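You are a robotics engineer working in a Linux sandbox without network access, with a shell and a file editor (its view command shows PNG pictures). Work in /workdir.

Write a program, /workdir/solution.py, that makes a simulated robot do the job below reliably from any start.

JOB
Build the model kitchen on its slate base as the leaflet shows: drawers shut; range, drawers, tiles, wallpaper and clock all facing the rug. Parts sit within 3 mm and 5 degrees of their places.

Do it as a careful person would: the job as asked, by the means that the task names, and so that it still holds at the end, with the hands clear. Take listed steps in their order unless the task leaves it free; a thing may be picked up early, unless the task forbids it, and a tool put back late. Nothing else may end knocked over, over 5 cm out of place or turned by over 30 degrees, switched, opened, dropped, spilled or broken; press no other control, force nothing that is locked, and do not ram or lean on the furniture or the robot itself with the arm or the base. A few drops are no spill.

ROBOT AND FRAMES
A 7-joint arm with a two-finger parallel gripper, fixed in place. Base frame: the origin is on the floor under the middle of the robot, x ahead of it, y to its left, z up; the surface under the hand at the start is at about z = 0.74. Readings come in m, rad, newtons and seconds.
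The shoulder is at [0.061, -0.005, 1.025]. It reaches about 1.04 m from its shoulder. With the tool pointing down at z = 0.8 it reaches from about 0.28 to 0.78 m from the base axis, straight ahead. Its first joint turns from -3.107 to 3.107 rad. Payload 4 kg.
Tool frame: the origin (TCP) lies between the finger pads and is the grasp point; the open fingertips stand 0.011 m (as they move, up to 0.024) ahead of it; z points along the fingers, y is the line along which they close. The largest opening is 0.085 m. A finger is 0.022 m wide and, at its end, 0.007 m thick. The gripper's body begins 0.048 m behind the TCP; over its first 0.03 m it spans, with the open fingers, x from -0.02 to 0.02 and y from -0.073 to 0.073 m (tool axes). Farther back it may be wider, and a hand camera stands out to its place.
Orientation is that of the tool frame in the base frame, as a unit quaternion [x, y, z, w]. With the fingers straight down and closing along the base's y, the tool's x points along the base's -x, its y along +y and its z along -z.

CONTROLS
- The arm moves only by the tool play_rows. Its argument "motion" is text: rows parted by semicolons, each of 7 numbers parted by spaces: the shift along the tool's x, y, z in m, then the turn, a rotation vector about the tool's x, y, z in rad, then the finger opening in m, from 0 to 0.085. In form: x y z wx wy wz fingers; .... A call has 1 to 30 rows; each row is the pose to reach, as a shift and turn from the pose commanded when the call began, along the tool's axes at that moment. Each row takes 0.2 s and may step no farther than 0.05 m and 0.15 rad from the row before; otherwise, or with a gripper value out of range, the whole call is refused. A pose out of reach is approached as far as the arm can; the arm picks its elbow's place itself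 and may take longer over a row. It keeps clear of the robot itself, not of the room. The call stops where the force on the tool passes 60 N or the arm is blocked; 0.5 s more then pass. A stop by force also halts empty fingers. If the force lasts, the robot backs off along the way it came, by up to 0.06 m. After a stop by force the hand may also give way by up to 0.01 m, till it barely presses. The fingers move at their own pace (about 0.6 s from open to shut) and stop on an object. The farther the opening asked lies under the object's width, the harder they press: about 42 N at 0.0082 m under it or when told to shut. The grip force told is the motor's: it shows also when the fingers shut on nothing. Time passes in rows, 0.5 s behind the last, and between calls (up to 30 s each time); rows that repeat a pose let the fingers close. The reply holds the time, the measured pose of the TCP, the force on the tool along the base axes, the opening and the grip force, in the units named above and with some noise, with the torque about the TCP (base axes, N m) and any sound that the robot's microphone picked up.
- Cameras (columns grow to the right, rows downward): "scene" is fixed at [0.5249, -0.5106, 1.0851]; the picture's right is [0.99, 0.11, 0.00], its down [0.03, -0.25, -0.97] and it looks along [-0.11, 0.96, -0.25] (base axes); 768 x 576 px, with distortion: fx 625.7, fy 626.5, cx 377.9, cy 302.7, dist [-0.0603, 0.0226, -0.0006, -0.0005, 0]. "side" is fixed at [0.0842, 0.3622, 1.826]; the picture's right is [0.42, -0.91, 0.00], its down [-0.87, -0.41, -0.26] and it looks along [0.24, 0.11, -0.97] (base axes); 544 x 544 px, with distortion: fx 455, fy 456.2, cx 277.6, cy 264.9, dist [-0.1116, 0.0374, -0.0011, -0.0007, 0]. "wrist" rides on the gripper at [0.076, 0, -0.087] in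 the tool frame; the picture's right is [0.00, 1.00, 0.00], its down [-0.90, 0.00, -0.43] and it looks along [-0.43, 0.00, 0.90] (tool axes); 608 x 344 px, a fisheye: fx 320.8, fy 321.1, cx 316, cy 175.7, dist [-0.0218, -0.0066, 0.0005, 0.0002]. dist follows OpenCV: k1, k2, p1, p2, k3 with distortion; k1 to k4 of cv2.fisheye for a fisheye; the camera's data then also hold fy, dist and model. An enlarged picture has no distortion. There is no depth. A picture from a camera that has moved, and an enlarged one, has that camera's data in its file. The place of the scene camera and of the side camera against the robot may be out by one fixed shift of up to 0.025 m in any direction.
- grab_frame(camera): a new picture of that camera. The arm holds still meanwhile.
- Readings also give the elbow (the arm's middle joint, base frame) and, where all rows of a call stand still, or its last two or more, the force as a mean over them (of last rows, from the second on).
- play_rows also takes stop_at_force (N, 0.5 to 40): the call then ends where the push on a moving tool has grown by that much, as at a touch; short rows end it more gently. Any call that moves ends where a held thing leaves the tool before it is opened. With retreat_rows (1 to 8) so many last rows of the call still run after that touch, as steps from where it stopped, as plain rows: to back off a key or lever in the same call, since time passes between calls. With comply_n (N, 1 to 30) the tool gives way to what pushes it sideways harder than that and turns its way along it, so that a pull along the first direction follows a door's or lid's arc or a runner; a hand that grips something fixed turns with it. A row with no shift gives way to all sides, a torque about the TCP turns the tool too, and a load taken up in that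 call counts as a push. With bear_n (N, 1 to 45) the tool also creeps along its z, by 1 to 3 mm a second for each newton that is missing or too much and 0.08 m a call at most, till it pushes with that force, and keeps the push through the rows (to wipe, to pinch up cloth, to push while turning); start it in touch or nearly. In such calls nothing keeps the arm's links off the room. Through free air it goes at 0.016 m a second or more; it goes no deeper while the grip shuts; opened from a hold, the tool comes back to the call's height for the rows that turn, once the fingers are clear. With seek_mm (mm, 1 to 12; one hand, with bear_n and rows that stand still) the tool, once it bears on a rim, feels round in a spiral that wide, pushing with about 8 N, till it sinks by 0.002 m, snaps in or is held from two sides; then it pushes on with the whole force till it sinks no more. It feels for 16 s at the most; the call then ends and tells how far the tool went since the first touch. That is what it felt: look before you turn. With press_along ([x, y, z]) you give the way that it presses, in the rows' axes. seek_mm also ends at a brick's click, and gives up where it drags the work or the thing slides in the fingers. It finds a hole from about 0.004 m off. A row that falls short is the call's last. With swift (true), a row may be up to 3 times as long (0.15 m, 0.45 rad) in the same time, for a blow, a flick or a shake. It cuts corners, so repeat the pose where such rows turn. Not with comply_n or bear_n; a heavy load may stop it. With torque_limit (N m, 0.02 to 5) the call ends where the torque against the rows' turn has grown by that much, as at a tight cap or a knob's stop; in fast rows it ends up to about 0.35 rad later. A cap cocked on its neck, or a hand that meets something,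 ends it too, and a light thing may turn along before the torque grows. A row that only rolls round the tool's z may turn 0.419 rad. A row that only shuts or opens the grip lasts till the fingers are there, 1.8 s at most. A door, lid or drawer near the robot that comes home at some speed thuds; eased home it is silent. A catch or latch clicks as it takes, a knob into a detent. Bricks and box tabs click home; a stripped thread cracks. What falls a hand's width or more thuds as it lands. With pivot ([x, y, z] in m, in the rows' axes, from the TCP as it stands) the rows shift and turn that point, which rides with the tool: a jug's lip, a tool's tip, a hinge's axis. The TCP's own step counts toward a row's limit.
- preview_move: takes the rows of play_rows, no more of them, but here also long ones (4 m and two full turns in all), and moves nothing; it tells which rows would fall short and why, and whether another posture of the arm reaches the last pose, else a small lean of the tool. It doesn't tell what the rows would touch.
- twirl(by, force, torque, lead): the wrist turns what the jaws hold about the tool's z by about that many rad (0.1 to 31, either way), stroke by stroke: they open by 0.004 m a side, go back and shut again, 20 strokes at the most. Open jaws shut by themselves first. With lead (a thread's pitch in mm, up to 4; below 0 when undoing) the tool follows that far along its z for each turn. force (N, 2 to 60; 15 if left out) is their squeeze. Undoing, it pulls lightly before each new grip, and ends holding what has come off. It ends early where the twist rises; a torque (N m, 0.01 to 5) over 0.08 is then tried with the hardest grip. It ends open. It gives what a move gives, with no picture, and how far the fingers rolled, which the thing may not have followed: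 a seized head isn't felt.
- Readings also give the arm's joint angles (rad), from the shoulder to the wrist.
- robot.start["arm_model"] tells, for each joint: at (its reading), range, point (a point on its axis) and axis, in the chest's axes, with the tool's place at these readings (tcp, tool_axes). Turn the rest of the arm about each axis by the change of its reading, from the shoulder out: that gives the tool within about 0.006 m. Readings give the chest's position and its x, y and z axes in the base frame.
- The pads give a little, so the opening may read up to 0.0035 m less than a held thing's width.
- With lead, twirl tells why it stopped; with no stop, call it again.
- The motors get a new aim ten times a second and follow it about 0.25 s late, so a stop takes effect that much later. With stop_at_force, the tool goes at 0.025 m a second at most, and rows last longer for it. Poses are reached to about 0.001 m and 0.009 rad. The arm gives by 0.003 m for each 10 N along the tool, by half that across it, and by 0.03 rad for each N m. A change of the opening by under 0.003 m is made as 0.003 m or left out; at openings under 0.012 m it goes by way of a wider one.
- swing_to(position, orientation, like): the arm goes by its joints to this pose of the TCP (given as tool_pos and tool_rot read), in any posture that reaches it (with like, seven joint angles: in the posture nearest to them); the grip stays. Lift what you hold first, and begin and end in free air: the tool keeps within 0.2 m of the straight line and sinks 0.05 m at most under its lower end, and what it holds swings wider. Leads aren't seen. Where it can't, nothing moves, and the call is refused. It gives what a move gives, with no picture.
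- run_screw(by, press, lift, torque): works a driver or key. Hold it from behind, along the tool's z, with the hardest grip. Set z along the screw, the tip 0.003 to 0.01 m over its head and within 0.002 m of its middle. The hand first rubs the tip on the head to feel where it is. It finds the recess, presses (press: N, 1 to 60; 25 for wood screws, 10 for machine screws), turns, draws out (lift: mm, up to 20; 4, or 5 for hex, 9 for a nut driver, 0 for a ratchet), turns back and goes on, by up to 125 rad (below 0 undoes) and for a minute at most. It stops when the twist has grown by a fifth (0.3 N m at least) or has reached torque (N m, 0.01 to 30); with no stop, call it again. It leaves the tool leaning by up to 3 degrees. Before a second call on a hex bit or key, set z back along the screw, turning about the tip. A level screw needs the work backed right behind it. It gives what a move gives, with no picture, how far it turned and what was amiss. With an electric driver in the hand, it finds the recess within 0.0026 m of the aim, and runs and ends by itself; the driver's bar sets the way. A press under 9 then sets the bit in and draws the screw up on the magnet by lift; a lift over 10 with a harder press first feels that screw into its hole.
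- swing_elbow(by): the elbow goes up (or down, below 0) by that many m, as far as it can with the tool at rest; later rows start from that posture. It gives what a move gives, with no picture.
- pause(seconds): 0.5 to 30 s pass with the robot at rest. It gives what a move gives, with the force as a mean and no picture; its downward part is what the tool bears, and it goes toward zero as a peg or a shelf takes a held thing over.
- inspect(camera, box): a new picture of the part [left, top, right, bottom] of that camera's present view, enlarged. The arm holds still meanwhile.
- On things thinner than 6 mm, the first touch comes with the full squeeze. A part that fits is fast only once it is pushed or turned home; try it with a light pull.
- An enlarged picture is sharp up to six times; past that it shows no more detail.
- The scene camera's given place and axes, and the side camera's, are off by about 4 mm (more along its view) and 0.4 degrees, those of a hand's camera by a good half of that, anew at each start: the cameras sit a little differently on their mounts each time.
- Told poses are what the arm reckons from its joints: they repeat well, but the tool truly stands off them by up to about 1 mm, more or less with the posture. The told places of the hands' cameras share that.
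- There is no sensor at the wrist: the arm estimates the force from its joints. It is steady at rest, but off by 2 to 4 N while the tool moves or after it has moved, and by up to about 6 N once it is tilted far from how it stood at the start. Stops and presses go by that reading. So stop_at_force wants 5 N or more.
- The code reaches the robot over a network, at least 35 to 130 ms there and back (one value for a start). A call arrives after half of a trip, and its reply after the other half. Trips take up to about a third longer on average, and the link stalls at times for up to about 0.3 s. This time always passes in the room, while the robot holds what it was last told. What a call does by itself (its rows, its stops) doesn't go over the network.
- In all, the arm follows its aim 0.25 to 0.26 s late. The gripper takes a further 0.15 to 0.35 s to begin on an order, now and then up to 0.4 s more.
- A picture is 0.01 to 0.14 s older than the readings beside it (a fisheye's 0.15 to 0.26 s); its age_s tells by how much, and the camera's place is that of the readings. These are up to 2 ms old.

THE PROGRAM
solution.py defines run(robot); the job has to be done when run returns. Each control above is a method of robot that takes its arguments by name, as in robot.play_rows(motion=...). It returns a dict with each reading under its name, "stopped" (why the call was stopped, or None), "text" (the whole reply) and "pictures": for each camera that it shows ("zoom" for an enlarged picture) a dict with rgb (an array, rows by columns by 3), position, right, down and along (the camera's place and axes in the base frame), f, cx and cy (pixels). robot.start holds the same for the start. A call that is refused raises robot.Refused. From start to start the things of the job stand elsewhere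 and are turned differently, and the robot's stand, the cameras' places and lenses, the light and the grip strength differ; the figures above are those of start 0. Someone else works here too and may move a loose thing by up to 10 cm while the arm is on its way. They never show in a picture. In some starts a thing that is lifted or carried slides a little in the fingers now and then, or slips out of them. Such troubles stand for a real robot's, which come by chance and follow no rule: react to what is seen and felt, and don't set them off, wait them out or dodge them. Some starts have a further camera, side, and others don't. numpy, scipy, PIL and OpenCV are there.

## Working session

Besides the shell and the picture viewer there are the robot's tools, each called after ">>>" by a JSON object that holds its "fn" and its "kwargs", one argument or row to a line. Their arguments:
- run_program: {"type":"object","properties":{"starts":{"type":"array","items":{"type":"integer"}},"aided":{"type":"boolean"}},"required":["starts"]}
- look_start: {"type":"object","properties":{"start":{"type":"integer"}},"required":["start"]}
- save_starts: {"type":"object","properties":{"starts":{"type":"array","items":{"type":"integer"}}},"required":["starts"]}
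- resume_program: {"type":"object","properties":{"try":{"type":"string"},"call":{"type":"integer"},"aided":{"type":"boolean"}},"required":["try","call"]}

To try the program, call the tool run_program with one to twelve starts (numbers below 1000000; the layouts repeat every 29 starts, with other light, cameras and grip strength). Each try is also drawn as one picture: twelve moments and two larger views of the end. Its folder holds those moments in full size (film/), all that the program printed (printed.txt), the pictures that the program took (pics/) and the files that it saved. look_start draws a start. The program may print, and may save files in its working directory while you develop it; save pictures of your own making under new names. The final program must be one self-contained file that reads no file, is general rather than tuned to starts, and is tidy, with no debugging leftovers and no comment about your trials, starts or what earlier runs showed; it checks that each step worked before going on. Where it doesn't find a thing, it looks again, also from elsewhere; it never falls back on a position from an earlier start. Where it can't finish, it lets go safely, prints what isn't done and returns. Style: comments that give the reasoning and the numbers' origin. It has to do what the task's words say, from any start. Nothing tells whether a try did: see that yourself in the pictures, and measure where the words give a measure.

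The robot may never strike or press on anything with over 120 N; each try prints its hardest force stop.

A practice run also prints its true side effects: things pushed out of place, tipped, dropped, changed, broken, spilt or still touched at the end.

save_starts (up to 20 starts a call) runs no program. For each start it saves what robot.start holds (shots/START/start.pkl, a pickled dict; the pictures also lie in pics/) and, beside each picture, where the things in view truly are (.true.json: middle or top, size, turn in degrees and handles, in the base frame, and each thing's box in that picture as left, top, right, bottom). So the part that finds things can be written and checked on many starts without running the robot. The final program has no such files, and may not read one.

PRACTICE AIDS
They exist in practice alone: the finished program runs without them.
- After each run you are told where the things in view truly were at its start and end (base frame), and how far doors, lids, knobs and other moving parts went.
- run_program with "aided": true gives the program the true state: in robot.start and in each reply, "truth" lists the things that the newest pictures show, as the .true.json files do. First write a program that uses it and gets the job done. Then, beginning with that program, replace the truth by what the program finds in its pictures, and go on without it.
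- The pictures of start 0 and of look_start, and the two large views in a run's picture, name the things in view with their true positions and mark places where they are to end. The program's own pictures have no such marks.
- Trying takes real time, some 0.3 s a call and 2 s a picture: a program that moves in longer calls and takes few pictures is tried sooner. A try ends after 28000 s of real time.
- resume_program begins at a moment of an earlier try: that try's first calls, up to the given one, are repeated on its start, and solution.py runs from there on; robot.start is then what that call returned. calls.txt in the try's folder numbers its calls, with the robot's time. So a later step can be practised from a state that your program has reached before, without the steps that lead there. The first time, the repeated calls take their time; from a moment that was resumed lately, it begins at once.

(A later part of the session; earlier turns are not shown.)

```bash
cd /workdir; cat src/l_job.py src/m_run.py
```

```text
# ---------------------------------------------------------------- the whole job

TRIES = 10  # for one place, counting the moves that put a fallen part right


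class Builder(PanelFitter):
    """Builds the kitchen, one place after the other, and puts right what goes wrong on the way."""

    def __init__(self, robot):
        super().__init__(robot)
        self.lost = []  # what has got away and is still to be found
        self.swung = None  # while the rack is swung forward: by which end, and its heading before

    def next_place(self):
        return next((number for number in range(len(PLACES)) if not self.part_at(number)), None)

    def behind_rack(self, thing):
        x, y, _ = apply(inv(self.world.all(RACK)[0].T), thing.centre)
        return abs(x) < 0.2 and y > 0.05 and bool(self.loose(WALL))

    def pull_rack(self, thing):
        """Swings the rack forward, so that the leaning hand gets to a part behind it."""
        group, options, choice = self.rack_group(), grasps(thing.kind, [thing.T[2, :3]], SKEWS), None
        movable = [other for other in self.loose(*PINCHES) if other is not thing]
        side = 1 if apply(inv(group[0].T), thing.centre + 0.1 * unit(SHOULDER - thing.centre))[0] > 0 else -1
        for angle in np.array([12, 18, 24]) * DEG:
            swept = [(part.shape, self.swing(side, s * angle) @ part.T) for part in group for s in (0, 0.33, 0.67, 1)]
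            if self.world.clearance(swept[3::4], 2 * MM, group + movable) < 2 * MM:
                break
            choice, self.reserved = angle, swept
            if feasible(self.world.supposing(group, self.swing(side, 0.7 * angle)), thing, thing.T, options):
                break
        if choice is None:
            raise Trouble("no room to move the rack")
        for other in movable:
            if min(gap(*body, *other.body, 5 * MM) for body in self.reserved) < 4 * MM:
                self.clear_away(other)
        heading = yaw_of(group[0].T)
        self.swing_rack(side, choice)
        self.swung = side, heading

    def return_rack(self, kind):
        """Swings the rack back once no part of that kind is behind it. If that cannot be done, it is still within its limits."""
        if not self.swung or self.held or kind is not WALL and any(map(self.behind_rack, self.loose(kind))):
            return
        (side, heading), self.swung, self.reserved = self.swung, None, []
        angle = side * wrap(yaw_of(self.world.all(RACK)[0].T) - heading)
        if abs(angle) > 4 * DEG and self.rack_hook(side, angle):
            self.swing_rack(side, angle)

    def clear_away(self, thing):
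        self.study(thing)
        if not self.stage(thing):
            self.nudge(thing)

    def blocker(self, thing, X, possible):
        """Another loose part near X that has to go to make something possible, if there is one."""
        near = sorted((other for other in self.loose(*PINCHES) if other is not thing), key=lambda other: np.linalg.norm(other.centre - X))[:4]
        count = next((k for k in range(len(near) + 1) if possible(self.world.supposing(near[:k]))), 0)
        return near[count - 1] if count else None

    def make_way(self, thing, place):
        """Does one thing towards getting a part to its place, where no single grasp does that."""
        spots, options = self.free_spots(thing, thing.kind.upright)[:1], grasps(thing.kind, [thing.T[2, :3]])
        other = self.blocker(thing, self.target(place)[:3, 3], lambda world: all(self.plan_for(thing, T, place, world) for T in spots))
        if not other and self.stage(thing, place):
            return
        other = other or self.blocker(thing, thing.centre, lambda world: feasible(world, thing, thing.T, options))
        if other:
            self.clear_away(other)
        elif self.behind_rack(thing) and not self.swung:
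            self.pull_rack(thing)
        else:
            self.nudge(thing)

    def fetch(self, place):
        """Takes a loose part for that place, with a grasp that suits the place too."""
        loose = self.loose(place.kind)
        plans = [self.plan_for(thing, thing.T, place) for thing in loose]
        costs = [plan.cost if plan else 9 + polar(thing.T)[1] for plan, thing in zip(plans, loose)]
        # What has fallen onto the base is in the way there.
        thing = loose[np.argmin([cost - 20 * self.on_base(thing) for cost, thing in zip(costs, loose)])]
        for _ in range(6):
            self.study(thing)
            plan = self.plan_for(thing, thing.T, place)
            if plan:
                log("plan", thing.kind.name, round(plan.cost, 2), plan.grasp.G[:3, 3] / MM, plan.grasp.G[:3, 2], plan.opening, plan.release)  # DEV
                self.take(thing, plan)
                return plan
            self.make_way(thing, place)
            self.return_rack(place.kind)
        raise Trouble(f"no way to take the {thing.kind.name}")

    def in_place(self, thing, T):
        return any(np.less(apart(U @ pose(thing.shape.middle), T @ pose(thing.shape.middle)), NEAR_ENOUGH).all()
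                   for U in (alike(thing.kind, thing.T) if thing.kind.turns != ROUND else [thing.T @ spin(EZ * yaw_of(inv(thing.T) @ T))]))

    def adopt(self, place):
        """A loose part that has come to rest in that place by itself, or a drawer that only needs shutting."""
        for thing in self.loose(place.kind):
            out = -(inv(self.target(place)) @ thing.T)[1, 3] * (place.kind is DRAWER)
            if -2 * MM < out < 0.035 and self.in_place(thing, self.target(place) @ flat(0, -out, 0)):
                if out > MM:
                    self.push_shut(thing, place)
                return thing
        return None

    def build(self, number):
        place = PLACES[number]
        log(f"=== {number} {place.kind.name}")  # DEV
        self.return_rack(place.kind)
        thing = self.adopt(place)
        log("adopted") if thing else None  # DEV
        if not thing and place.kind in IN_RACK:
            thing = self.held or self.fetch_panel(place)
            self.slot_in(place)
        elif not thing:
            plan, thing = self.fetch(place), self.held
            {DRAWER: self.slide_in, MANTEL: self.cap}.get(place.kind, self.seat)(place, plan)
        thing.place = number
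        D = inv(self.base.T @ place.T) @ thing.T  # DEV
        log(f"BUILT {number} {place.kind.name}", D[:3, 3] / MM, round(yaw_of(D) / DEG, 1))  # DEV

    def straighten(self, thing):
        """A panel can stay leaning in its slot. Shutting the fingers on it, or on the mantel, sets it upright."""
        T = self.base.T @ PLACES[thing.place].T
        if thing.kind is MANTEL:
            options = [(grasp.G, grasp.width) for grasp in grasps(MANTEL, [EZ], pinches=[(EY, box(12, 28, -9.9, 9.9, 5, 17.3))])]
        else:
            options = [panel_grasp(thing.kind, side, 0.016) for side in (1, -1)]
        for G, width in options:
            if self.fits_hand([T @ G, moved(T @ G, EZ * 0.05)], width + 0.016, thing):
                log("straighten", thing.kind.name)  # DEV
                self.arm.grip = width + 0.016
                self.go(moved(T @ G, EZ * 0.05))
                self.enter(T @ G, stop_at_force=TOUCH)
                self.arm.set_grip(width - 2 * MM)
                self.arm.set_grip(width + 0.016)
                self.back_out()
                return self.shift(self.part_at(PLACES[thing.place].on) if thing.kind is MANTEL else thing,
                                  self.base.T @ PLACES[PLACES[thing.place].on].T if thing.kind is MANTEL else T)
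        raise Trouble(f"no way to set the {thing.kind.name} upright")

    def survey(self):
        """Measures the model afresh from several sides. A part that is not in its place counts as loose again."""
        self.arm.tag = "survey"  # DEV
        self.arm.grip, built = WIDE_OPEN, self.built()
        spots = [(x, 0.01, 0.04) for x in (-0.085, 0, 0.085)] + [(x, 0.045, 0.14) for x in (0.06, -0.06)] * (not self.loose(TILES))
        for again in (False, True):
            views = self.looks((around(apply(self.base.T, spot), 0.04), 0.24, self.base.T[:3, :3] @ (side, -0.7, 1), 0.085, [self.base, *built])
                               for spot in spots for side in (-0.45, 0.45))
            self.shift(self.base, self.fit(self.base, views, reaches=(5, 4, 3) + CLOSE_FIT).T)
            fits = [self.fit_model([view], (4, 3) + CLOSE_FIT) for view in views]
            if np.average([fit.share for fit in fits], weights=[fit.length + 1e-6 for fit in fits]) > SEEN:
                break
            if again:
                raise Trouble("the base does not show")
            self.find_group([self.base, *built])
        # The arm's own error differs from one posture to the next, so each view is shifted until it agrees on the base.
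        for view, fit in zip(views, fits):
            if fit.share > SEEN and fit.length > 0.3 and apart(fit.T, self.base.T)[0] < 3.5 * MM:
                view.told = self.base.T @ inv(fit.T) @ view.told
        for thing in built:
            if thing.kind in (MANTEL, *IN_RACK):  # these can lean, and take along what is on them
                fit = self.fit(thing, views, reaches=(5, 4, 3) + CLOSE_FIT)
                if fit.share > SEEN and fit.length > 0.4:
                    self.shift(thing, fit.T)
        for thing in built[::-1]:
            # What carries a part that is in its place is in its own too, and is mostly hidden.
            if not any(PLACES[other.place].on == thing.place for other in self.built()):
                self.audit(thing, views)

    def audit(self, thing, views):
        """Keeps a part as built unless the pictures clearly show it elsewhere, or nowhere."""
        place, others, turning = PLACES[thing.place], self.world.bodies(thing), thing.kind.turns != ROUND
        home = refine(thing.shape, thing.T, views, (1.5, 1, 0.8, 0.8), (0.5 * MM,) * 3 + (0.01, 0.01, 0.01 * turning), others, blur=BLUR)
        fits = [self.fit(thing, views, reaches=(6, 4, 3) + CLOSE_FIT)]
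        if thing.kind is CLOCK:
            fits += [self.fit(thing, views, thing.T @ spin(EZ * np.pi))]
        if thing.kind is not DRAWER:  # it may stand on its peg
            slack = (2 * MM,) * 3 + (0.08, 0.08, 0.06 * turning)
            fits += [refine(thing.shape, moved(thing.T, EZ * place.sink), views, (3,) + CLOSE_FIT, slack, others, blur=BLUR)]
        best = max(fits, key=lambda fit: fit.share)
        D, F = (inv(self.base.T @ place.T) @ T for T in (home.T, best.T))  # DEV
        log(f"  audit {thing.place} {thing.kind.name[:5]} {home.share:.2f} {home.length / MM:.0f}", D[:3, 3] / MM, turn_of(D) / DEG, f"best {best.share:.2f}", F[:3, 3] / MM, turn_of(F) / DEG)  # DEV
        if home.length < 0.1 or home.share > max(best.share - 0.15, 0.35):
            return
        if best.share < SEEN:
            log("AUDIT gone", thing.kind.name)  # DEV
            thing.place = None
            self.lost.append(Lost(thing, "is not in its place", True))
        elif not self.in_place(Thing(thing.kind, best.T), self.target(place)):
            log("AUDIT loose", thing.kind.name)  # DEV
            thing.T, thing.place = best.T, None

    def leaning(self):
        """The built parts that stand on or in a slot and lean out of their places."""
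        return [thing for thing in self.world.things if thing.kind in (MANTEL, WALL) and thing.place is not None
                and abs(apply(inv(self.base.T @ PLACES[thing.place].T), thing.centre)[1]) > 1.5 * MM]

    def free_hand(self):
        """Gets the hand empty and clear of the things. A panel stays in it, as it cannot be put aside."""
        self.arm.pause()
        if self.held and not self.holding():
            self.held.T = self.arm.tool @ self.hold
            log("DROPPED", self.held.kind.name, "at", apply(inv(self.base.T), self.held.centre) / MM)  # DEV
            self.lost.append(Lost(self.held, "fell", True))
            self.held = None
        if not self.held and self.arm.opening > self.arm.grip + 3 * MM:
            self.arm.set_grip(self.arm.opening + 8 * MM)
        self.back_out()
        if self.held and self.nipped:  # it is back in its slot
            self.release(self.arm.opening + PANEL_ROOM)
            self.move([self.arm.aim @ pose(EZ * -0.06)])
        self.nipped = False
        if self.held and self.held.kind in IN_RACK:
            return self.move([moved(self.arm.aim, EZ * 0.01)])
        if self.held:
            self.put_aside()
        self.move([moved(self.arm.aim, EZ * max(self.floor + 0.03 - self.arm.aim[2, 3], 0))])
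        self.arm.set_grip(WIDE_OPEN)

    def let_go(self):
        """Leaves the hand empty, open and high above the table, whatever has gone before."""
        if self.holding():
            try:
                self.back_out()
                self.put_aside()
            except Trouble:
                if self.held:  # wherever it is, it is lowered until it rests on something
                    self.arm.follow([moved(self.arm.aim, EZ * (TABLE - lowest(self.load_at(self.arm.aim))))], 0.004, stop_at_force=TOUCH)
                    self.release(self.arm.opening + 8 * MM)
        self.held = None
        self.back_out()
        self.move([moved(self.arm.aim, EZ * max(TALLEST + 0.03 - self.arm.aim[2, 3], 0))])
        self.arm.set_grip(WIDE_OPEN)

    def find_panel(self, panel):
        """A panel that has got away may still stand in the base or the rack, and have been moved with that."""
        place = next(place for place in PLACES if place.kind is panel.kind)
        rack = self.world.all(RACK)[0]
        self.world.things = [thing for thing in self.world.things if thing is not panel] + [panel]
        if apart(panel.T, self.target(place))[0] < 0.03:
            self.survey()
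            fit = self.fit_slotted(panel, place, self.slant_views(panel))
        elif apart(panel.T, rack.T @ IN_RACK[panel.kind])[0] < 0.05:
            panel.T = rack.T @ IN_RACK[panel.kind]
            self.find_group(self.rack_group())
            fit = self.fit(panel, self.slant_views(panel), reaches=(8, 6, 5, 4, 3) + CLOSE_FIT)
        else:
            fit = Fit(panel.T, 0, 0)
        if fit.share > SEEN:
            panel.T = fit.T
        else:
            self.world.things.remove(panel)
            self.find_again(panel, True)

    def recover(self):
        self.arm.tag = "recover"  # DEV
        self.free_hand()
        while self.lost and not self.held:
            thing, fallen = self.lost[0].thing, self.lost[0].fallen
            if thing is self.base or thing.place is not None:
                self.survey()
            elif thing.kind in IN_RACK:
                self.find_panel(thing)
            else:
                self.world.things = [other for other in self.world.things if other is not thing]
                self.find_again(thing, fallen)
            self.lost.pop(0)

    def build_all(self):
        """Goes on until a survey finds every part in its place. There is one before the wall too, which bars the way to the rest."""
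        failures, troubled, surveyed = collections.Counter(), False, False
        while True:
            number = self.next_place()
            try:
                if troubled or self.lost:
                    self.recover()
                    if failures[number] in (3, 7) and not self.held:  # the fault may lie with what is built
                        self.survey()
                    troubled = False
                elif number in (None, len(PLACES) - 1) and not surveyed and not self.held:
                    self.survey()
                    surveyed = not self.lost
                elif number in (None, len(PLACES) - 1) and self.leaning() and failures["leaning"] < 4 and not self.held:
                    failures["leaning"] += 1
                    self.straighten(self.leaning()[0])
                    surveyed = False
                elif number is None:
                    return
                else:
                    failures[number] += 1
                    self.build(number)
                    checkpoint(self, str(number))  # DEV
                    surveyed = False
            except Trouble as trouble:
                log("TROUBLE", trouble)  # DEV
                failures[number] += troubled or number is None
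                self.lost += [trouble] * isinstance(trouble, Lost)
                troubled = True
                if failures[number] > TRIES:
                    raise


def run(robot):
    builder = Builder(robot)
    try:
        builder.take_stock()
        builder.build_all()
        print("The kitchen is built, and all its parts were measured in their places.")
    except (Trouble, robot.Refused) as trouble:
        undone = [place.kind.name for number, place in enumerate(PLACES) if not builder.part_at(number)]
        print(f"Not finished: {trouble}. Not built in: {', '.join(undone) or 'nothing, but the last check failed'}.")
    try:
        builder.let_go()
    except (Trouble, robot.Refused) as trouble:
        print(f"The hand could not be taken clear: {trouble}.")
```

```bash
cd /workdir; cat src/k_panel.py
```

```text
# ---------------------------------------------------------------- the two panels

RACK_SLOT_DEPTH, RACK_SLOT_WIDTH = 18.5 * MM, 8 * MM
# The camera is 76 mm off the pads. Gripped this near to its end, a panel shows it that end down to the foot.
FROM_END, NIP = 58 * MM, 5.5 * MM
SLOT_TRIES = np.array([0, 0.4, -0.4, 0.8, -0.8, 1.3, -1.3]) * MM  # a slot is 0.6 mm wider than its panel
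BEVEL = 0.5 * MM  # by which the rounded corner of a panel seems to stand back
PANEL_ROOM = 9 * MM  # by which the fingers open wider than a panel


def panel_grasp(kind, side, depth, skew=0.0):
    """The tool's pose on a panel's top edge, near the end on that side, and the gap that the panel fills.

    Fingers that lean forward by `skew` touch it with just the front pad's tip and along the back of its top.
    """
    length, half, height = kind.shape.hi
    lean, width = turn(EX * skew), 2 * half * np.cos(skew) + depth * np.sin(skew)
    tip = np.array([side * (length - FROM_END), -half, height - depth]) + lean @ EY * width / 2
    R = lean @ np.c_[side * EX, -side * EY, -EZ]
    return pose(tip - R[:, 2] * fingertip(width), R), width


def nip_depth(kind, skew):
    """The depth at which the back pad overlaps the panel by NIP."""
    return (NIP + 2 * kind.shape.hi[1] * np.sin(skew)) / np.cos(skew)


def edge_on(view, C, half, height):
    """Finds a panel's end in a picture that looks down along it. C is about the pose of its top corner, x outward.

    Returns how far out that corner truly is, how far out the toe under it, and how far aside the toe.
    The outline narrows from the corner to the toe. Slots and shadows would fit a toe as well, so all of
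    it is scored at once, to the pixel; the panel is brighter than the slate.
    """
    light = view.packed[..., 0] * TONE_STEP
    slopes = [(cv2.Sobel(light, -1, *d, scale=1 / 8), np.ones(size)) for d, size in (((1, 0), (1, 9)), ((0, 1), (9, 1)))]
    sideways, downward = (slope / (cv2.dilate(np.abs(slope), near) + EDGE_CONTRAST) for slope, near in slopes)

    def at(*xyz):
        return view.project(apply(C, np.stack(np.broadcast_arrays(*xyz), -1)))

    def support(a, b, peaks, count):
        """Pixels of edge along the lines from a to b, less what chance gives."""
        u = (a[..., None, :] + (np.arange(count)[:, None] + 0.5) / count * (b - a)[..., None, :])
        return (sample(peaks, u.reshape(-1, count, 2)).mean(1).reshape(u.shape[:-2]) - 0.3) * np.linalg.norm(b - a, axis=-1)

    corner, toe = np.ix_(spaced(0.02, 0.5 * MM), spaced(0.04, 0.4 * MM))
    sides = [(y, sideways * np.sign((at(0, 0, 0) - at(0, y, 0))[0])) for y in (-half, half)]
    tops = sum(support(at(-0.022, y, 0), at(corner, y, 0), np.abs(peaks), 60) for y, peaks in sides)
    sides = [(y, np.maximum(peaks, -0.5 * peaks)) for y, peaks in sides]
    asides, scores = spaced(4 * MM, 0.3 * MM), []
    for aside in asides:
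        ends = [support(at(corner, y, 0), at(toe, aside + y, -height), peaks, 20) for y, peaks in sides]
        foot = support(at(toe, aside - 0.8 * half, -height), at(toe, aside + 0.8 * half, -height), np.maximum(downward, 0), 5)
        scores.append(tops + sum(ends) + 4 * foot - (0.5 * np.abs(corner) + np.abs(toe) + 10 * abs(aside)) / MM)
    scores = np.where(at(toe, 0, -height)[..., 1] < at(corner, 0, 0)[..., 1] - 15, scores, -np.inf)
    k, i, j = np.unravel_index(scores.argmax(), scores.shape)
    return corner.flat[i] + BEVEL, toe.flat[j], asides[k]


class PanelFitter(Fitter):
    """Draws the panels from their rack and sets them into the base."""

    nipped = False  # whether the held panel still has its foot in the rack
    first_grasp = None  # the tool's pose on the held panel before any sliding

    def fits_hand(self, poses, opening, *but):
        return all(joints(T) is not None for T in poses) and self.world.clearance([(hand(opening), T) for T in poses], 0.004, but) > 2.5 * MM

    def fit_racked(self, panel, views, reaches=CLOSE_FIT):
        """Measures the rack and a panel in it, which may lean either way in its slot."""
        rack = self.world.all(RACK)[0]
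        fit = self.fit(rack, views, reaches=reaches)
        if fit.share > SEEN and fit.length > 0.15 and not self.on_base(panel):
            panel.T, rack.T = fit.T @ inv(rack.T) @ panel.T, fit.T
        fit = self.fit(panel, views, reaches=reaches)
        if fit.share < SEEN:
            raise Lost(panel, "has been moved")
        panel.T = fit.T

    def study_rack(self, panel):
        self.fit_racked(panel, self.slant_views(panel), (8, 6, 5, 4, 3) + CLOSE_FIT)

    def grip_point(self):
        """The point of the held panel in the middle of what the pads cover."""
        tip = apply(inv(self.hold), EZ * fingertip(self.arm.opening))
        return np.array([tip[0], 0, (tip[2] + self.held.shape.hi[2]) / 2])

    def measure_panel(self, nipped=False):
        """Finds the held panel's pose in the fingers; tells whether it has turned between the pads.

        Edge-on, only its top and its near end show. How far it has slid along the fingers takes a touch to tell.
        """
        (length, half, height), side = self.held.shape.hi, np.sign(self.hold[0, 0])
        view = self.arm.picture(apply(self.arm.tool @ self.hold, (side * (length - 0.015), 0, 0.75 * height)), 0.04)
        if not self.holding():
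            raise Trouble(f"the {self.held.kind.name} has slipped out of the fingers")
        grip = pose(self.grip_point())
        shape, before = transformed(self.held.shape, inv(grip)), view.tool @ self.hold @ grip
        shape.grazing = 0.0
        top, end = shape.p[:, 2] > shape.hi[2] - 0.1 * MM, side * shape.p[:, 0] > (side * shape.corners[:, 0]).max() - 0.1 * MM
        toe = end & (shape.p[:, 2] < shape.lo[2] + 0.1 * MM)
        if nipped:  # its foot is still in the rack, and it is seen aslant with its pattern beside the edges
            shape, slack = shape.weighted(np.where(toe, 4, top != end)), (0, MM, 0, 0.02, 0.006, 0.005)
            fit = max((refine(shape, before @ pose(EY * y * MM) @ spin(EX * lean * DEG), [view], (2, 1.2, 0.7, 0.5), slack)
                       for y in (0, -1) for lean in np.arange(-3, 3.1)), key=lambda fit: fit.evidence)
        else:
            T, ridge, across = before, shape.weighted(1 * (top & (side * (shape.p[:, 0] + grip[0, 3]) < length - 0.012))), (0, 0.3 * MM, 0, 0.02, 0, 0.005)
            for _ in range(2):
                T = refine(ridge, T, [view], (2.5, 1.2, 0.7, 0.4), (0, 0.5 * MM, 0, 0, 0, 0.005)).T
                # It seems thicker or thinner where it has slid.
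                i, _, normal, offset, _, _ = view.match(ridge, T, 0.4 * MM)
                swell = np.median(offset * np.sign(normal @ T[:3, 1] * ridge.p[i, 1])) if len(i) else 0
                out, toe_out, aside = edge_on(view, T @ inv(grip) @ flat(side * length, 0, height, np.arccos(side)), half + swell, height)
                T = T @ pose(EX * side * out, turn(side * np.array([aside, out - toe_out, 0]) / height))
            T = refine(shape.weighted(4 * toe), T, [view], (0.7, 0.5), (0, 0, 0, 0, 0.003, 0)).T
            fit = refine(shape.weighted(1 * (top != end)), T, [view], (0.7, 0.5, 0.5), across)
        D = inv(before) @ fit.T
        log(f"  panel#{len(SAVED) - 1} {fit.share:.2f} {fit.length / MM:.0f}", D[:3, 3] / MM, turn_of(D) / DEG, round(self.arm.opening / MM, 1))  # DEV
        SAVED[-1].setdefault("fits", []).append((self.held.kind.name, fit.T @ inv(grip)))  # DEV
        SAVED[-1]["hold"] = self.hold  # DEV
        if fit.share > SEEN:
            self.hold = inv(view.tool) @ fit.T @ inv(grip)
        elif not nipped:
            raise Trouble(f"the {self.held.kind.name} does not show in the fingers")
        return abs(turn_of(D)[1]) > 0.8 * DEG

    def touch_down(self, T):
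        """Presses the held panel onto what it stands on at that pose, which tells how deep in the fingers it is.

        Returns whether the arm was held up; in a weak grip the panel may slide up the fingers instead.
        """
        for _ in range(4):
            self.way_back.append(self.arm.aim)
            stopped = not self.arm.follow([moved(self.arm.aim, -self.error(T) - EZ * 3.5 * MM)], 0.004, True, stop_at_force=1.5 * TOUCH)
            self.arm.pause()
            above = self.error(T)[2]
            log("  touched", self.error(T) / MM, self.arm.force)  # DEV
            self.hold = self.hold @ pose(EZ * -above)
            if stopped or above > -2.5 * MM:
                return True
        return False

    def reach_round(self, panel, G, opening):
        """Brings the open fingers round the racked panel, along their own direction, and looks again on the way."""
        self.arm.grip, views = opening, []
        self.go(panel.T @ G @ pose(EZ * -0.06))
        for back in (0.035, 0.0):
            views.append(self.picture(apply(panel.T, G[:3, 3] + 0.03 * (G[:3, 0] - EZ)), 0.07))
            self.fit_racked(panel, views)
            self.enter(panel.T @ G @ pose(EZ * -back), **({} if back else {"stop_at_force": TOUCH}))

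    def grip_panel(self, panel, G, width, squeeze):
        self.arm.set_grip(width - squeeze)
        self.arm.pause()
        log("  gripped", round(self.arm.opening / MM, 1), width / MM, self.arm.reply["grasp_force"], self.arm.force)  # DEV
        if self.arm.opening < width - 2.5 * MM:
            raise Lost(panel, "is not in the fingers")
        self.world.things.remove(panel)
        self.held, self.hold, self.width, self.way_back, self.first_grasp = panel, inv(G), 2 * panel.shape.hi[1], [], G

    def draw(self, upright):
        """Lifts the held panel out of its slot. It would wedge there, and take the rack along, if it leant by over 2 degrees."""
        top = self.held.shape.hi * [0, 0, 1]
        shift = apply(upright, top) - apply(self.arm.aim @ self.hold, top)
        self.move([moved(self.arm.aim, shift + EZ * z) for z in (0.002, RACK_SLOT_DEPTH + 0.005)], stride=0.004)

    def stand_out(self, panel, upright, side, depth):
        """Gets a panel into a deep grip that fingers parallel to it cannot get to in the rack.

        Leaning fingers twist it the more the deeper they grip. So they only nip its edge, and draw it up
        and forward until it leans in the mouth of its slot. That holds its foot while they slide down it.
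        """
        kind, half = panel.kind, panel.shape.hi[1]

        def notched(lean, inside=1.0, short=0.0):
            """Leaning over the slot's front rim, that far into the slot, or `short` of as far as it then goes."""
            inside = min(inside, (RACK_SLOT_WIDTH - 2 * half * np.cos(lean)) / np.sin(lean) - short)
            return upright @ pose((0, -RACK_SLOT_WIDTH / 2, RACK_SLOT_DEPTH), turn(EX * lean)) @ pose((0, half, -inside))

        def nip_fits(skew):
            G, width = panel_grasp(kind, side, nip_depth(kind, skew), skew)
            return self.fits_hand([panel.T @ G @ pose(EZ * -0.06), panel.T @ G, moved(upright @ G, EZ * 0.015)], width + PANEL_ROOM, panel)

        def slide_fits(lean):
            poses = [moved(notched(lean) @ panel_grasp(kind, side, d)[0], EZ * z) for d in (NIP, depth) for z in (0, 0.015)]
            return self.fits_hand(poses, 2 * half + PANEL_ROOM, panel)

        skew = next(filter(nip_fits, np.arange(6, 45) * DEG), None)
        freed = next(filter(slide_fits, np.arange(18, 26) * DEG), None)  # at less the tile panel would slip back down
        if skew is None or freed is None:
            raise Trouble(f"no way to take the {kind.name}")
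        lean = freed + 2 * DEG
        log("  nip", side, skew / DEG, lean / DEG)  # DEV
        G, width = panel_grasp(kind, side, nip_depth(kind, skew), skew)
        self.reach_round(panel, G, width + PANEL_ROOM)
        self.grip_panel(panel, G, width, width - 2 * half + 3 * MM)
        tilt, self.nipped = 0.0, True
        for stage in ([(1 * DEG, 17 * MM), (2 * DEG, 10 * MM), (3.5 * DEG, 6 * MM)], [(lean / 2, 4.5 * MM), (lean, 4.5 * MM)]):
            way = []
            for angle, inside in stage:
                # The nip is a hinge, and the fingers come parallel to the panel as that leans.
                self.hold = self.hold @ about(self.grip_point(), EX * skew * (angle - tilt) / lean)
                way.append(notched(angle, inside, MM) @ inv(self.hold))
                tilt = angle
            self.way_back += [self.arm.aim] + way[:-1]
            self.move(way, stride=0.005, pressing=True)
            self.measure_panel(nipped=True)
            log("  notch", self.error(notched(angle, inside, MM)) @ upright[:3, :3] / MM, turn_of(inv(notched(angle)) @ self.arm.tool @ self.hold) / DEG, self.arm.force)  # DEV
        self.touch_down(notched(lean))
        snap(self, kind.name[:4] + "a", upright[:3, 3] + EZ * 0.08)  # DEV
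        self.release(2 * half + PANEL_ROOM)
        G, width = panel_grasp(kind, side, depth)
        self.way_back, self.nipped = [], False
        self.move([notched(lean) @ G], stride=0.008)
        snap(self, kind.name[:4] + "b", upright[:3, 3] + EZ * 0.08)  # DEV
        self.grip_panel(panel, G, width, SQUEEZE)
        self.move([notched(freed, 4 * MM) @ G, moved(notched(freed) @ G, EZ * 0.015)], stride=0.004, pressing=True)
        self.measure_panel()
        snap(self, kind.name[:4] + "c", upright[:3, 3] + EZ * 0.08)  # DEV

    def fetch_panel(self, place):
        kind, rack, target = place.kind, self.world.all(RACK)[0], self.target(place)
        panel = self.world.all(kind)[0]
        self.arm.tag = "panel"  # DEV
        self.study_rack(panel)
        upright = panel.T if self.on_base(panel) else rack.T @ pose((inv(rack.T) @ panel.T)[0, 3] * EX + IN_RACK[kind][:3, 3])
        # The end nearer to the robot first; the deeper the grip, the more it can slide before the panel is lost.
        sides = sorted((1, -1), key=lambda side: polar(moved(upright, side * 0.05 * upright[:3, 0]))[1])
        for side, depth in itertools.product(sides, np.arange(32, 15, -4) * MM):
            G, width = panel_grasp(kind, side, depth)
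            if self.fits_hand([target @ G, moved(target @ G, EZ * 0.05)], width + PANEL_ROOM, panel):
                break
        else:
            raise Trouble(f"no way to set the {kind.name} in")
        log("plan", kind.name, side, depth)  # DEV
        if self.on_base(panel) or self.fits_hand([panel.T @ G, moved(panel.T @ G, EZ * 0.06)], width + PANEL_ROOM, panel):
            self.reach_round(panel, G, width + PANEL_ROOM)
            self.grip_panel(panel, G, width, SQUEEZE)
            self.measure_panel()
            self.draw(upright)
        else:
            self.stand_out(panel, upright, side, depth)
        return panel

    def rack_group(self):
        rack = self.world.all(RACK)[0]
        return [rack] + [panel for panel in self.loose(*IN_RACK) if gap(*panel.body, *rack.body, 0.01) < 5 * MM and panel.T[2, 2] > 0.9]

    def swing(self, side, angle):
        """How the rack moves when that end of it is pulled forward: friction holds a point 40 mm beyond its middle."""
        return about(apply(self.world.all(RACK)[0].T, (-side * 0.04, 0.021, 0)), EZ * -side * angle)

    def rack_hook(self, side, angle):
        """A way to swing the rack: with the fingers round an end of the wall, low down, where that juts out of it."""
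        group, wall, length = self.rack_group(), self.world.all(WALL)[0], WALL.shape.hi[0] / MM
        ends = [(EY, box(side * (length - 14), side * length, -3.5, 3.5, z - 7, z + 7)) for z in (40, 55, 70)]
        for grasp in grasps(WALL, [EZ], SKEWS[4:-4], ends):
            T, opening = wall.T @ grasp.G, grasp.openings[0]
            way = [self.swing(side, s * angle) @ T for s in (0.33, 0.67, 1)]
            if self.fits_hand([T @ pose(EZ * -0.06), T], opening, wall) and gap(hand(opening), T, *wall.body, 3 * MM) >= 3 * MM:
                if self.fits_hand(way + [way[-1] @ pose(EZ * -0.06)], opening, *group):
                    return grasp
        return None

    def swing_rack(self, side, angle):
        wall = self.world.all(WALL)[0]
        self.arm.tag = "drag"  # DEV
        self.study_rack(wall)
        grasp = self.rack_hook(side, angle)
        if grasp is None:
            raise Trouble("no way to move the rack")
        log("swing rack", side, angle / DEG, grasp.G[:3, 3] / MM, grasp.G[:3, 2], grasp.skew / DEG)  # DEV
        self.reach_round(wall, grasp.G, grasp.openings[0])
        self.arm.set_grip(grasp.openings[1] - 3 * MM)
        D, self.way_back = self.swing(side, angle), []
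        self.move([self.swing(side, s * angle) @ self.arm.aim for s in (0.33, 0.67, 1)], stride=0.005, pressing=True, stop_at_force=2 * TOUCH)
        log("  swung", self.arm.force)  # DEV
        snap(self, f"drag{len(SAVED)}", wall.T[:3, 3] + EZ * 0.08)  # DEV
        for thing in self.rack_group():
            thing.T = D @ thing.T
        self.arm.set_grip(grasp.openings[0])
        self.move([self.arm.aim @ pose(EZ * -0.06)])
        self.arm.grip = WIDE_OPEN
        self.find_group(self.rack_group())
        self.study_rack(wall)

    def slanted(self, place, corner, depth, along, slant=1.0):
        """The pose of a long part whose corner is `depth` into the slot and `along` it, and whose other end is 6 mm higher."""
        side = np.sign(corner[0])
        return self.target(place) @ flat(side * along, 0, place.sink - depth) @ about(corner, EY * slant * 3 * MM / corner[0])

    def fit_slotted(self, thing, place, views):
        """Measures a long part in its slot; either end of it may be up to the slot's depth too high."""
        T, length = self.target(place), thing.shape.hi[0]
        rises = [(0, 0), (1, 1)] + [pair for rise in (0.33, 0.67, 1) for pair in ((0, rise), (rise, 0))]
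        poses = [T @ pose(EZ * place.sink * (left + right) / 2, turn(EY * place.sink * (left - right) / (2 * length))) @ spin(EX * lean * DEG)
                 for left, right in rises for lean in ((-1.5, 0, 1.5) if thing.kind in IN_RACK else (0,))]
        slack = MM, 0.5 * MM if thing.kind in IN_RACK else 2 * MM, 1.5 * MM, 0.01, 0.01, 0.005
        others, ends = self.world.bodies(thing), np.outer((length, -length), EX)
        fits = [refine(thing.shape, U, views, (3,) + CLOSE_FIT, slack, others, blur=BLUR) for U in poses]
        # Its long level edges fit as well at other heights if it leans, but it cannot be lower than the slot's floor.
        fits = [fit for fit in fits if apply(inv(T) @ fit.T, ends)[:, 2].min() > -1.5 * MM]
        fit = max(fits + [self.fit(thing, views, T)], key=lambda fit: fit.share + 0.05 * (abs(fit.T[2, 3] - T[2, 3]) < 0.1 * MM))
        log(f"  slotted#{len(SAVED) - 1} {fit.share:.2f} {fit.length / MM:.0f}", (inv(T) @ fit.T)[:3, 3] / MM, turn_of(inv(T) @ fit.T) / DEG)  # DEV
        SAVED[-1].setdefault("fits", []).append((thing.kind.name, fit.T))  # DEV
        return fit

    def slant_views(self, thing):
        """Views of a long part from the front left and the front right."""
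        self.arm.grip, X = WIDE_OPEN, apply(thing.T, 0.6 * thing.shape.hi * EZ)
        return self.looks((around(X, 0.04), 0.33, EZ + thing.T[:3, :3] @ (side, -0.9, 0), 0.17, [thing]) for side in (-0.5, 0.5))

    def ease_in(self, place, corner, along, beyond):
        """Sets a long part in, one corner first and `along` short of the slot's end.

        Aiming `beyond` its place, the corner slides up to that end, so that the other one clears the rim.
        """
        thing, last = self.held, self.slanted(place, corner, 4 * MM, along)
        self.feel_in(last, 4 * MM, np.outer(SLOT_TRIES, last[:3, 1]))
        start = moved(self.arm.aim, -last[:3, 0] * (self.error(last) @ last[:3, 0]))
        for depth, along, slant in ((4 * MM, beyond, 1), (7 * MM, beyond, 0.7), (9 * MM, beyond / 2, 0.3), (place.sink, 0, 0)):
            T = self.slanted(place, corner, min(depth, place.sink), along, slant)
            self.enter(T @ inv(last) @ start, stride=0.002, pressing=True)
            self.arm.pause()
            log("  ease", round(depth / MM), self.error(T) @ T[:3, :3] / MM, turn_of(inv(T) @ self.arm.tool @ self.hold) / DEG, self.arm.force)  # DEV
            if self.error(T)[2] > 1.5 * MM + 0.15 * depth:
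                snap(self, thing.kind.name[:4] + "stuck", T[:3, 3] + EZ * 0.05)  # DEV
                raise Trouble(f"the {thing.kind.name} stuck on its way in")
        self.release(self.arm.opening + PANEL_ROOM)
        # It may have turned in the fingers with one end up on the rim, which shows only from the side.
        views = self.rise(thing)
        fit = self.fit_slotted(thing, place, views + self.slant_views(thing))
        snap(self, thing.kind.name[:4], self.base.T[:3, 3] + EZ * 0.08)  # DEV
        if fit.share < SEEN:
            raise Lost(thing, "did not stay where it was put", True)
        thing.T = fit.T
        if apply(inv(self.target(place)) @ fit.T, np.outer((1, -1), corner))[:, 2].max() > 2.5 * MM:
            raise Trouble(f"the {thing.kind.name} is not all the way in")

    def stand(self, T, again):
        """Stands the held panel on the base at that pose, which tells how deep it is in the fingers, and lifts it again.

        Tells whether it stood level; if not, the push has turned it between the pads.
        """
        panel = self.held
        self.steer(moved(T, EZ * 0.012))
        if not self.touch_down(T):
            raise Trouble(f"the {panel.kind.name} finds no footing")
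        standing = self.arm.tool
        self.steer(moved(T, EZ * 0.005))
        self.way_back = []
        turned = self.measure_panel()
        if turned:
            self.hold = self.hold @ pose(EZ * (T[2, 3] - lowest([(panel.shape, standing @ self.hold)])))
        far, angle = apart(inv(self.hold), self.first_grasp)
        # If it turns again, or little is left of the grip, it stands between the loose fingers while they take a new one.
        if turned and again or not turned and (far > 7 * MM or angle > 6 * DEG):
            log("REGRIP", far / MM, angle / DEG)  # DEV
            self.steer(T, pressing=True)
            self.release(self.width + 4 * MM)
            self.move([pose(np.r_[panel.T[:2, 3], T[2, 3]], T[:3, :3]) @ self.first_grasp], stride=0.005)
            self.grip_panel(panel, self.first_grasp, self.width, SQUEEZE)
            return False
        return not turned

    def slot_in(self, place):
        """Sets a panel into the base. The picture shows its corner and the slot side by side."""
        corner, views, along = np.sign(self.hold[0, 0]) * self.held.shape.hi * EX, [], -3 * MM
        self.arm.tag = "slot"  # DEV
        behind = flat(0, 7.5 * MM, place.sink)  # on the strip of the base behind the slot

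        def measure_base():
            views.append(self.picture(apply(self.target(place), 0.7 * corner + EZ * place.sink), 0.09))
            self.shift(self.base, self.fit(self.base, views).T)

        self.go(moved(self.target(place) @ behind, EZ * 0.014) @ inv(self.hold))
        self.measure_panel()
        for attempt in range(6):
            measure_base()
            if self.stand(self.target(place) @ behind, attempt % 2):
                self.square_up(self.slanted(place, corner, -0.004, along))
                measure_base()
                if not self.measure_panel():
                    self.steer(self.slanted(place, corner, -0.003, along))
                    log("  corner", apply(inv(self.target(place)) @ self.arm.tool @ self.hold, corner) / MM - corner / MM, turn_of(inv(self.target(place)) @ self.arm.tool @ self.hold) / DEG)  # DEV
                    return self.ease_in(place, corner, along, 1.8 * MM)
            self.enter(moved(self.arm.aim, EZ * 0.008))
        raise Trouble(f"the {self.held.kind.name} keeps sliding in the fingers")

    def cap(self, place, plan):
        """Sets the mantel on the tile panel. It hides that from above, so the panel is measured from in front."""
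        self.arm.tag = "mantel"  # DEV
        corner, along = np.sign(self.hold[0, 0]) * TILES.shape.hi * EX, 2 * MM
        front = -self.target(place)[:3, 1]
        self.approach(place, np.eye(4), [EZ * (place.sink + height) + front * 0.022 for height in (0.025, 0.008)])
        self.square_up(self.slanted(place, corner, -0.006, along))
        self.check_hold()
        self.steer(self.slanted(place, corner, -0.003, along))
        self.ease_in(place, corner, along, -0.8 * MM)
```

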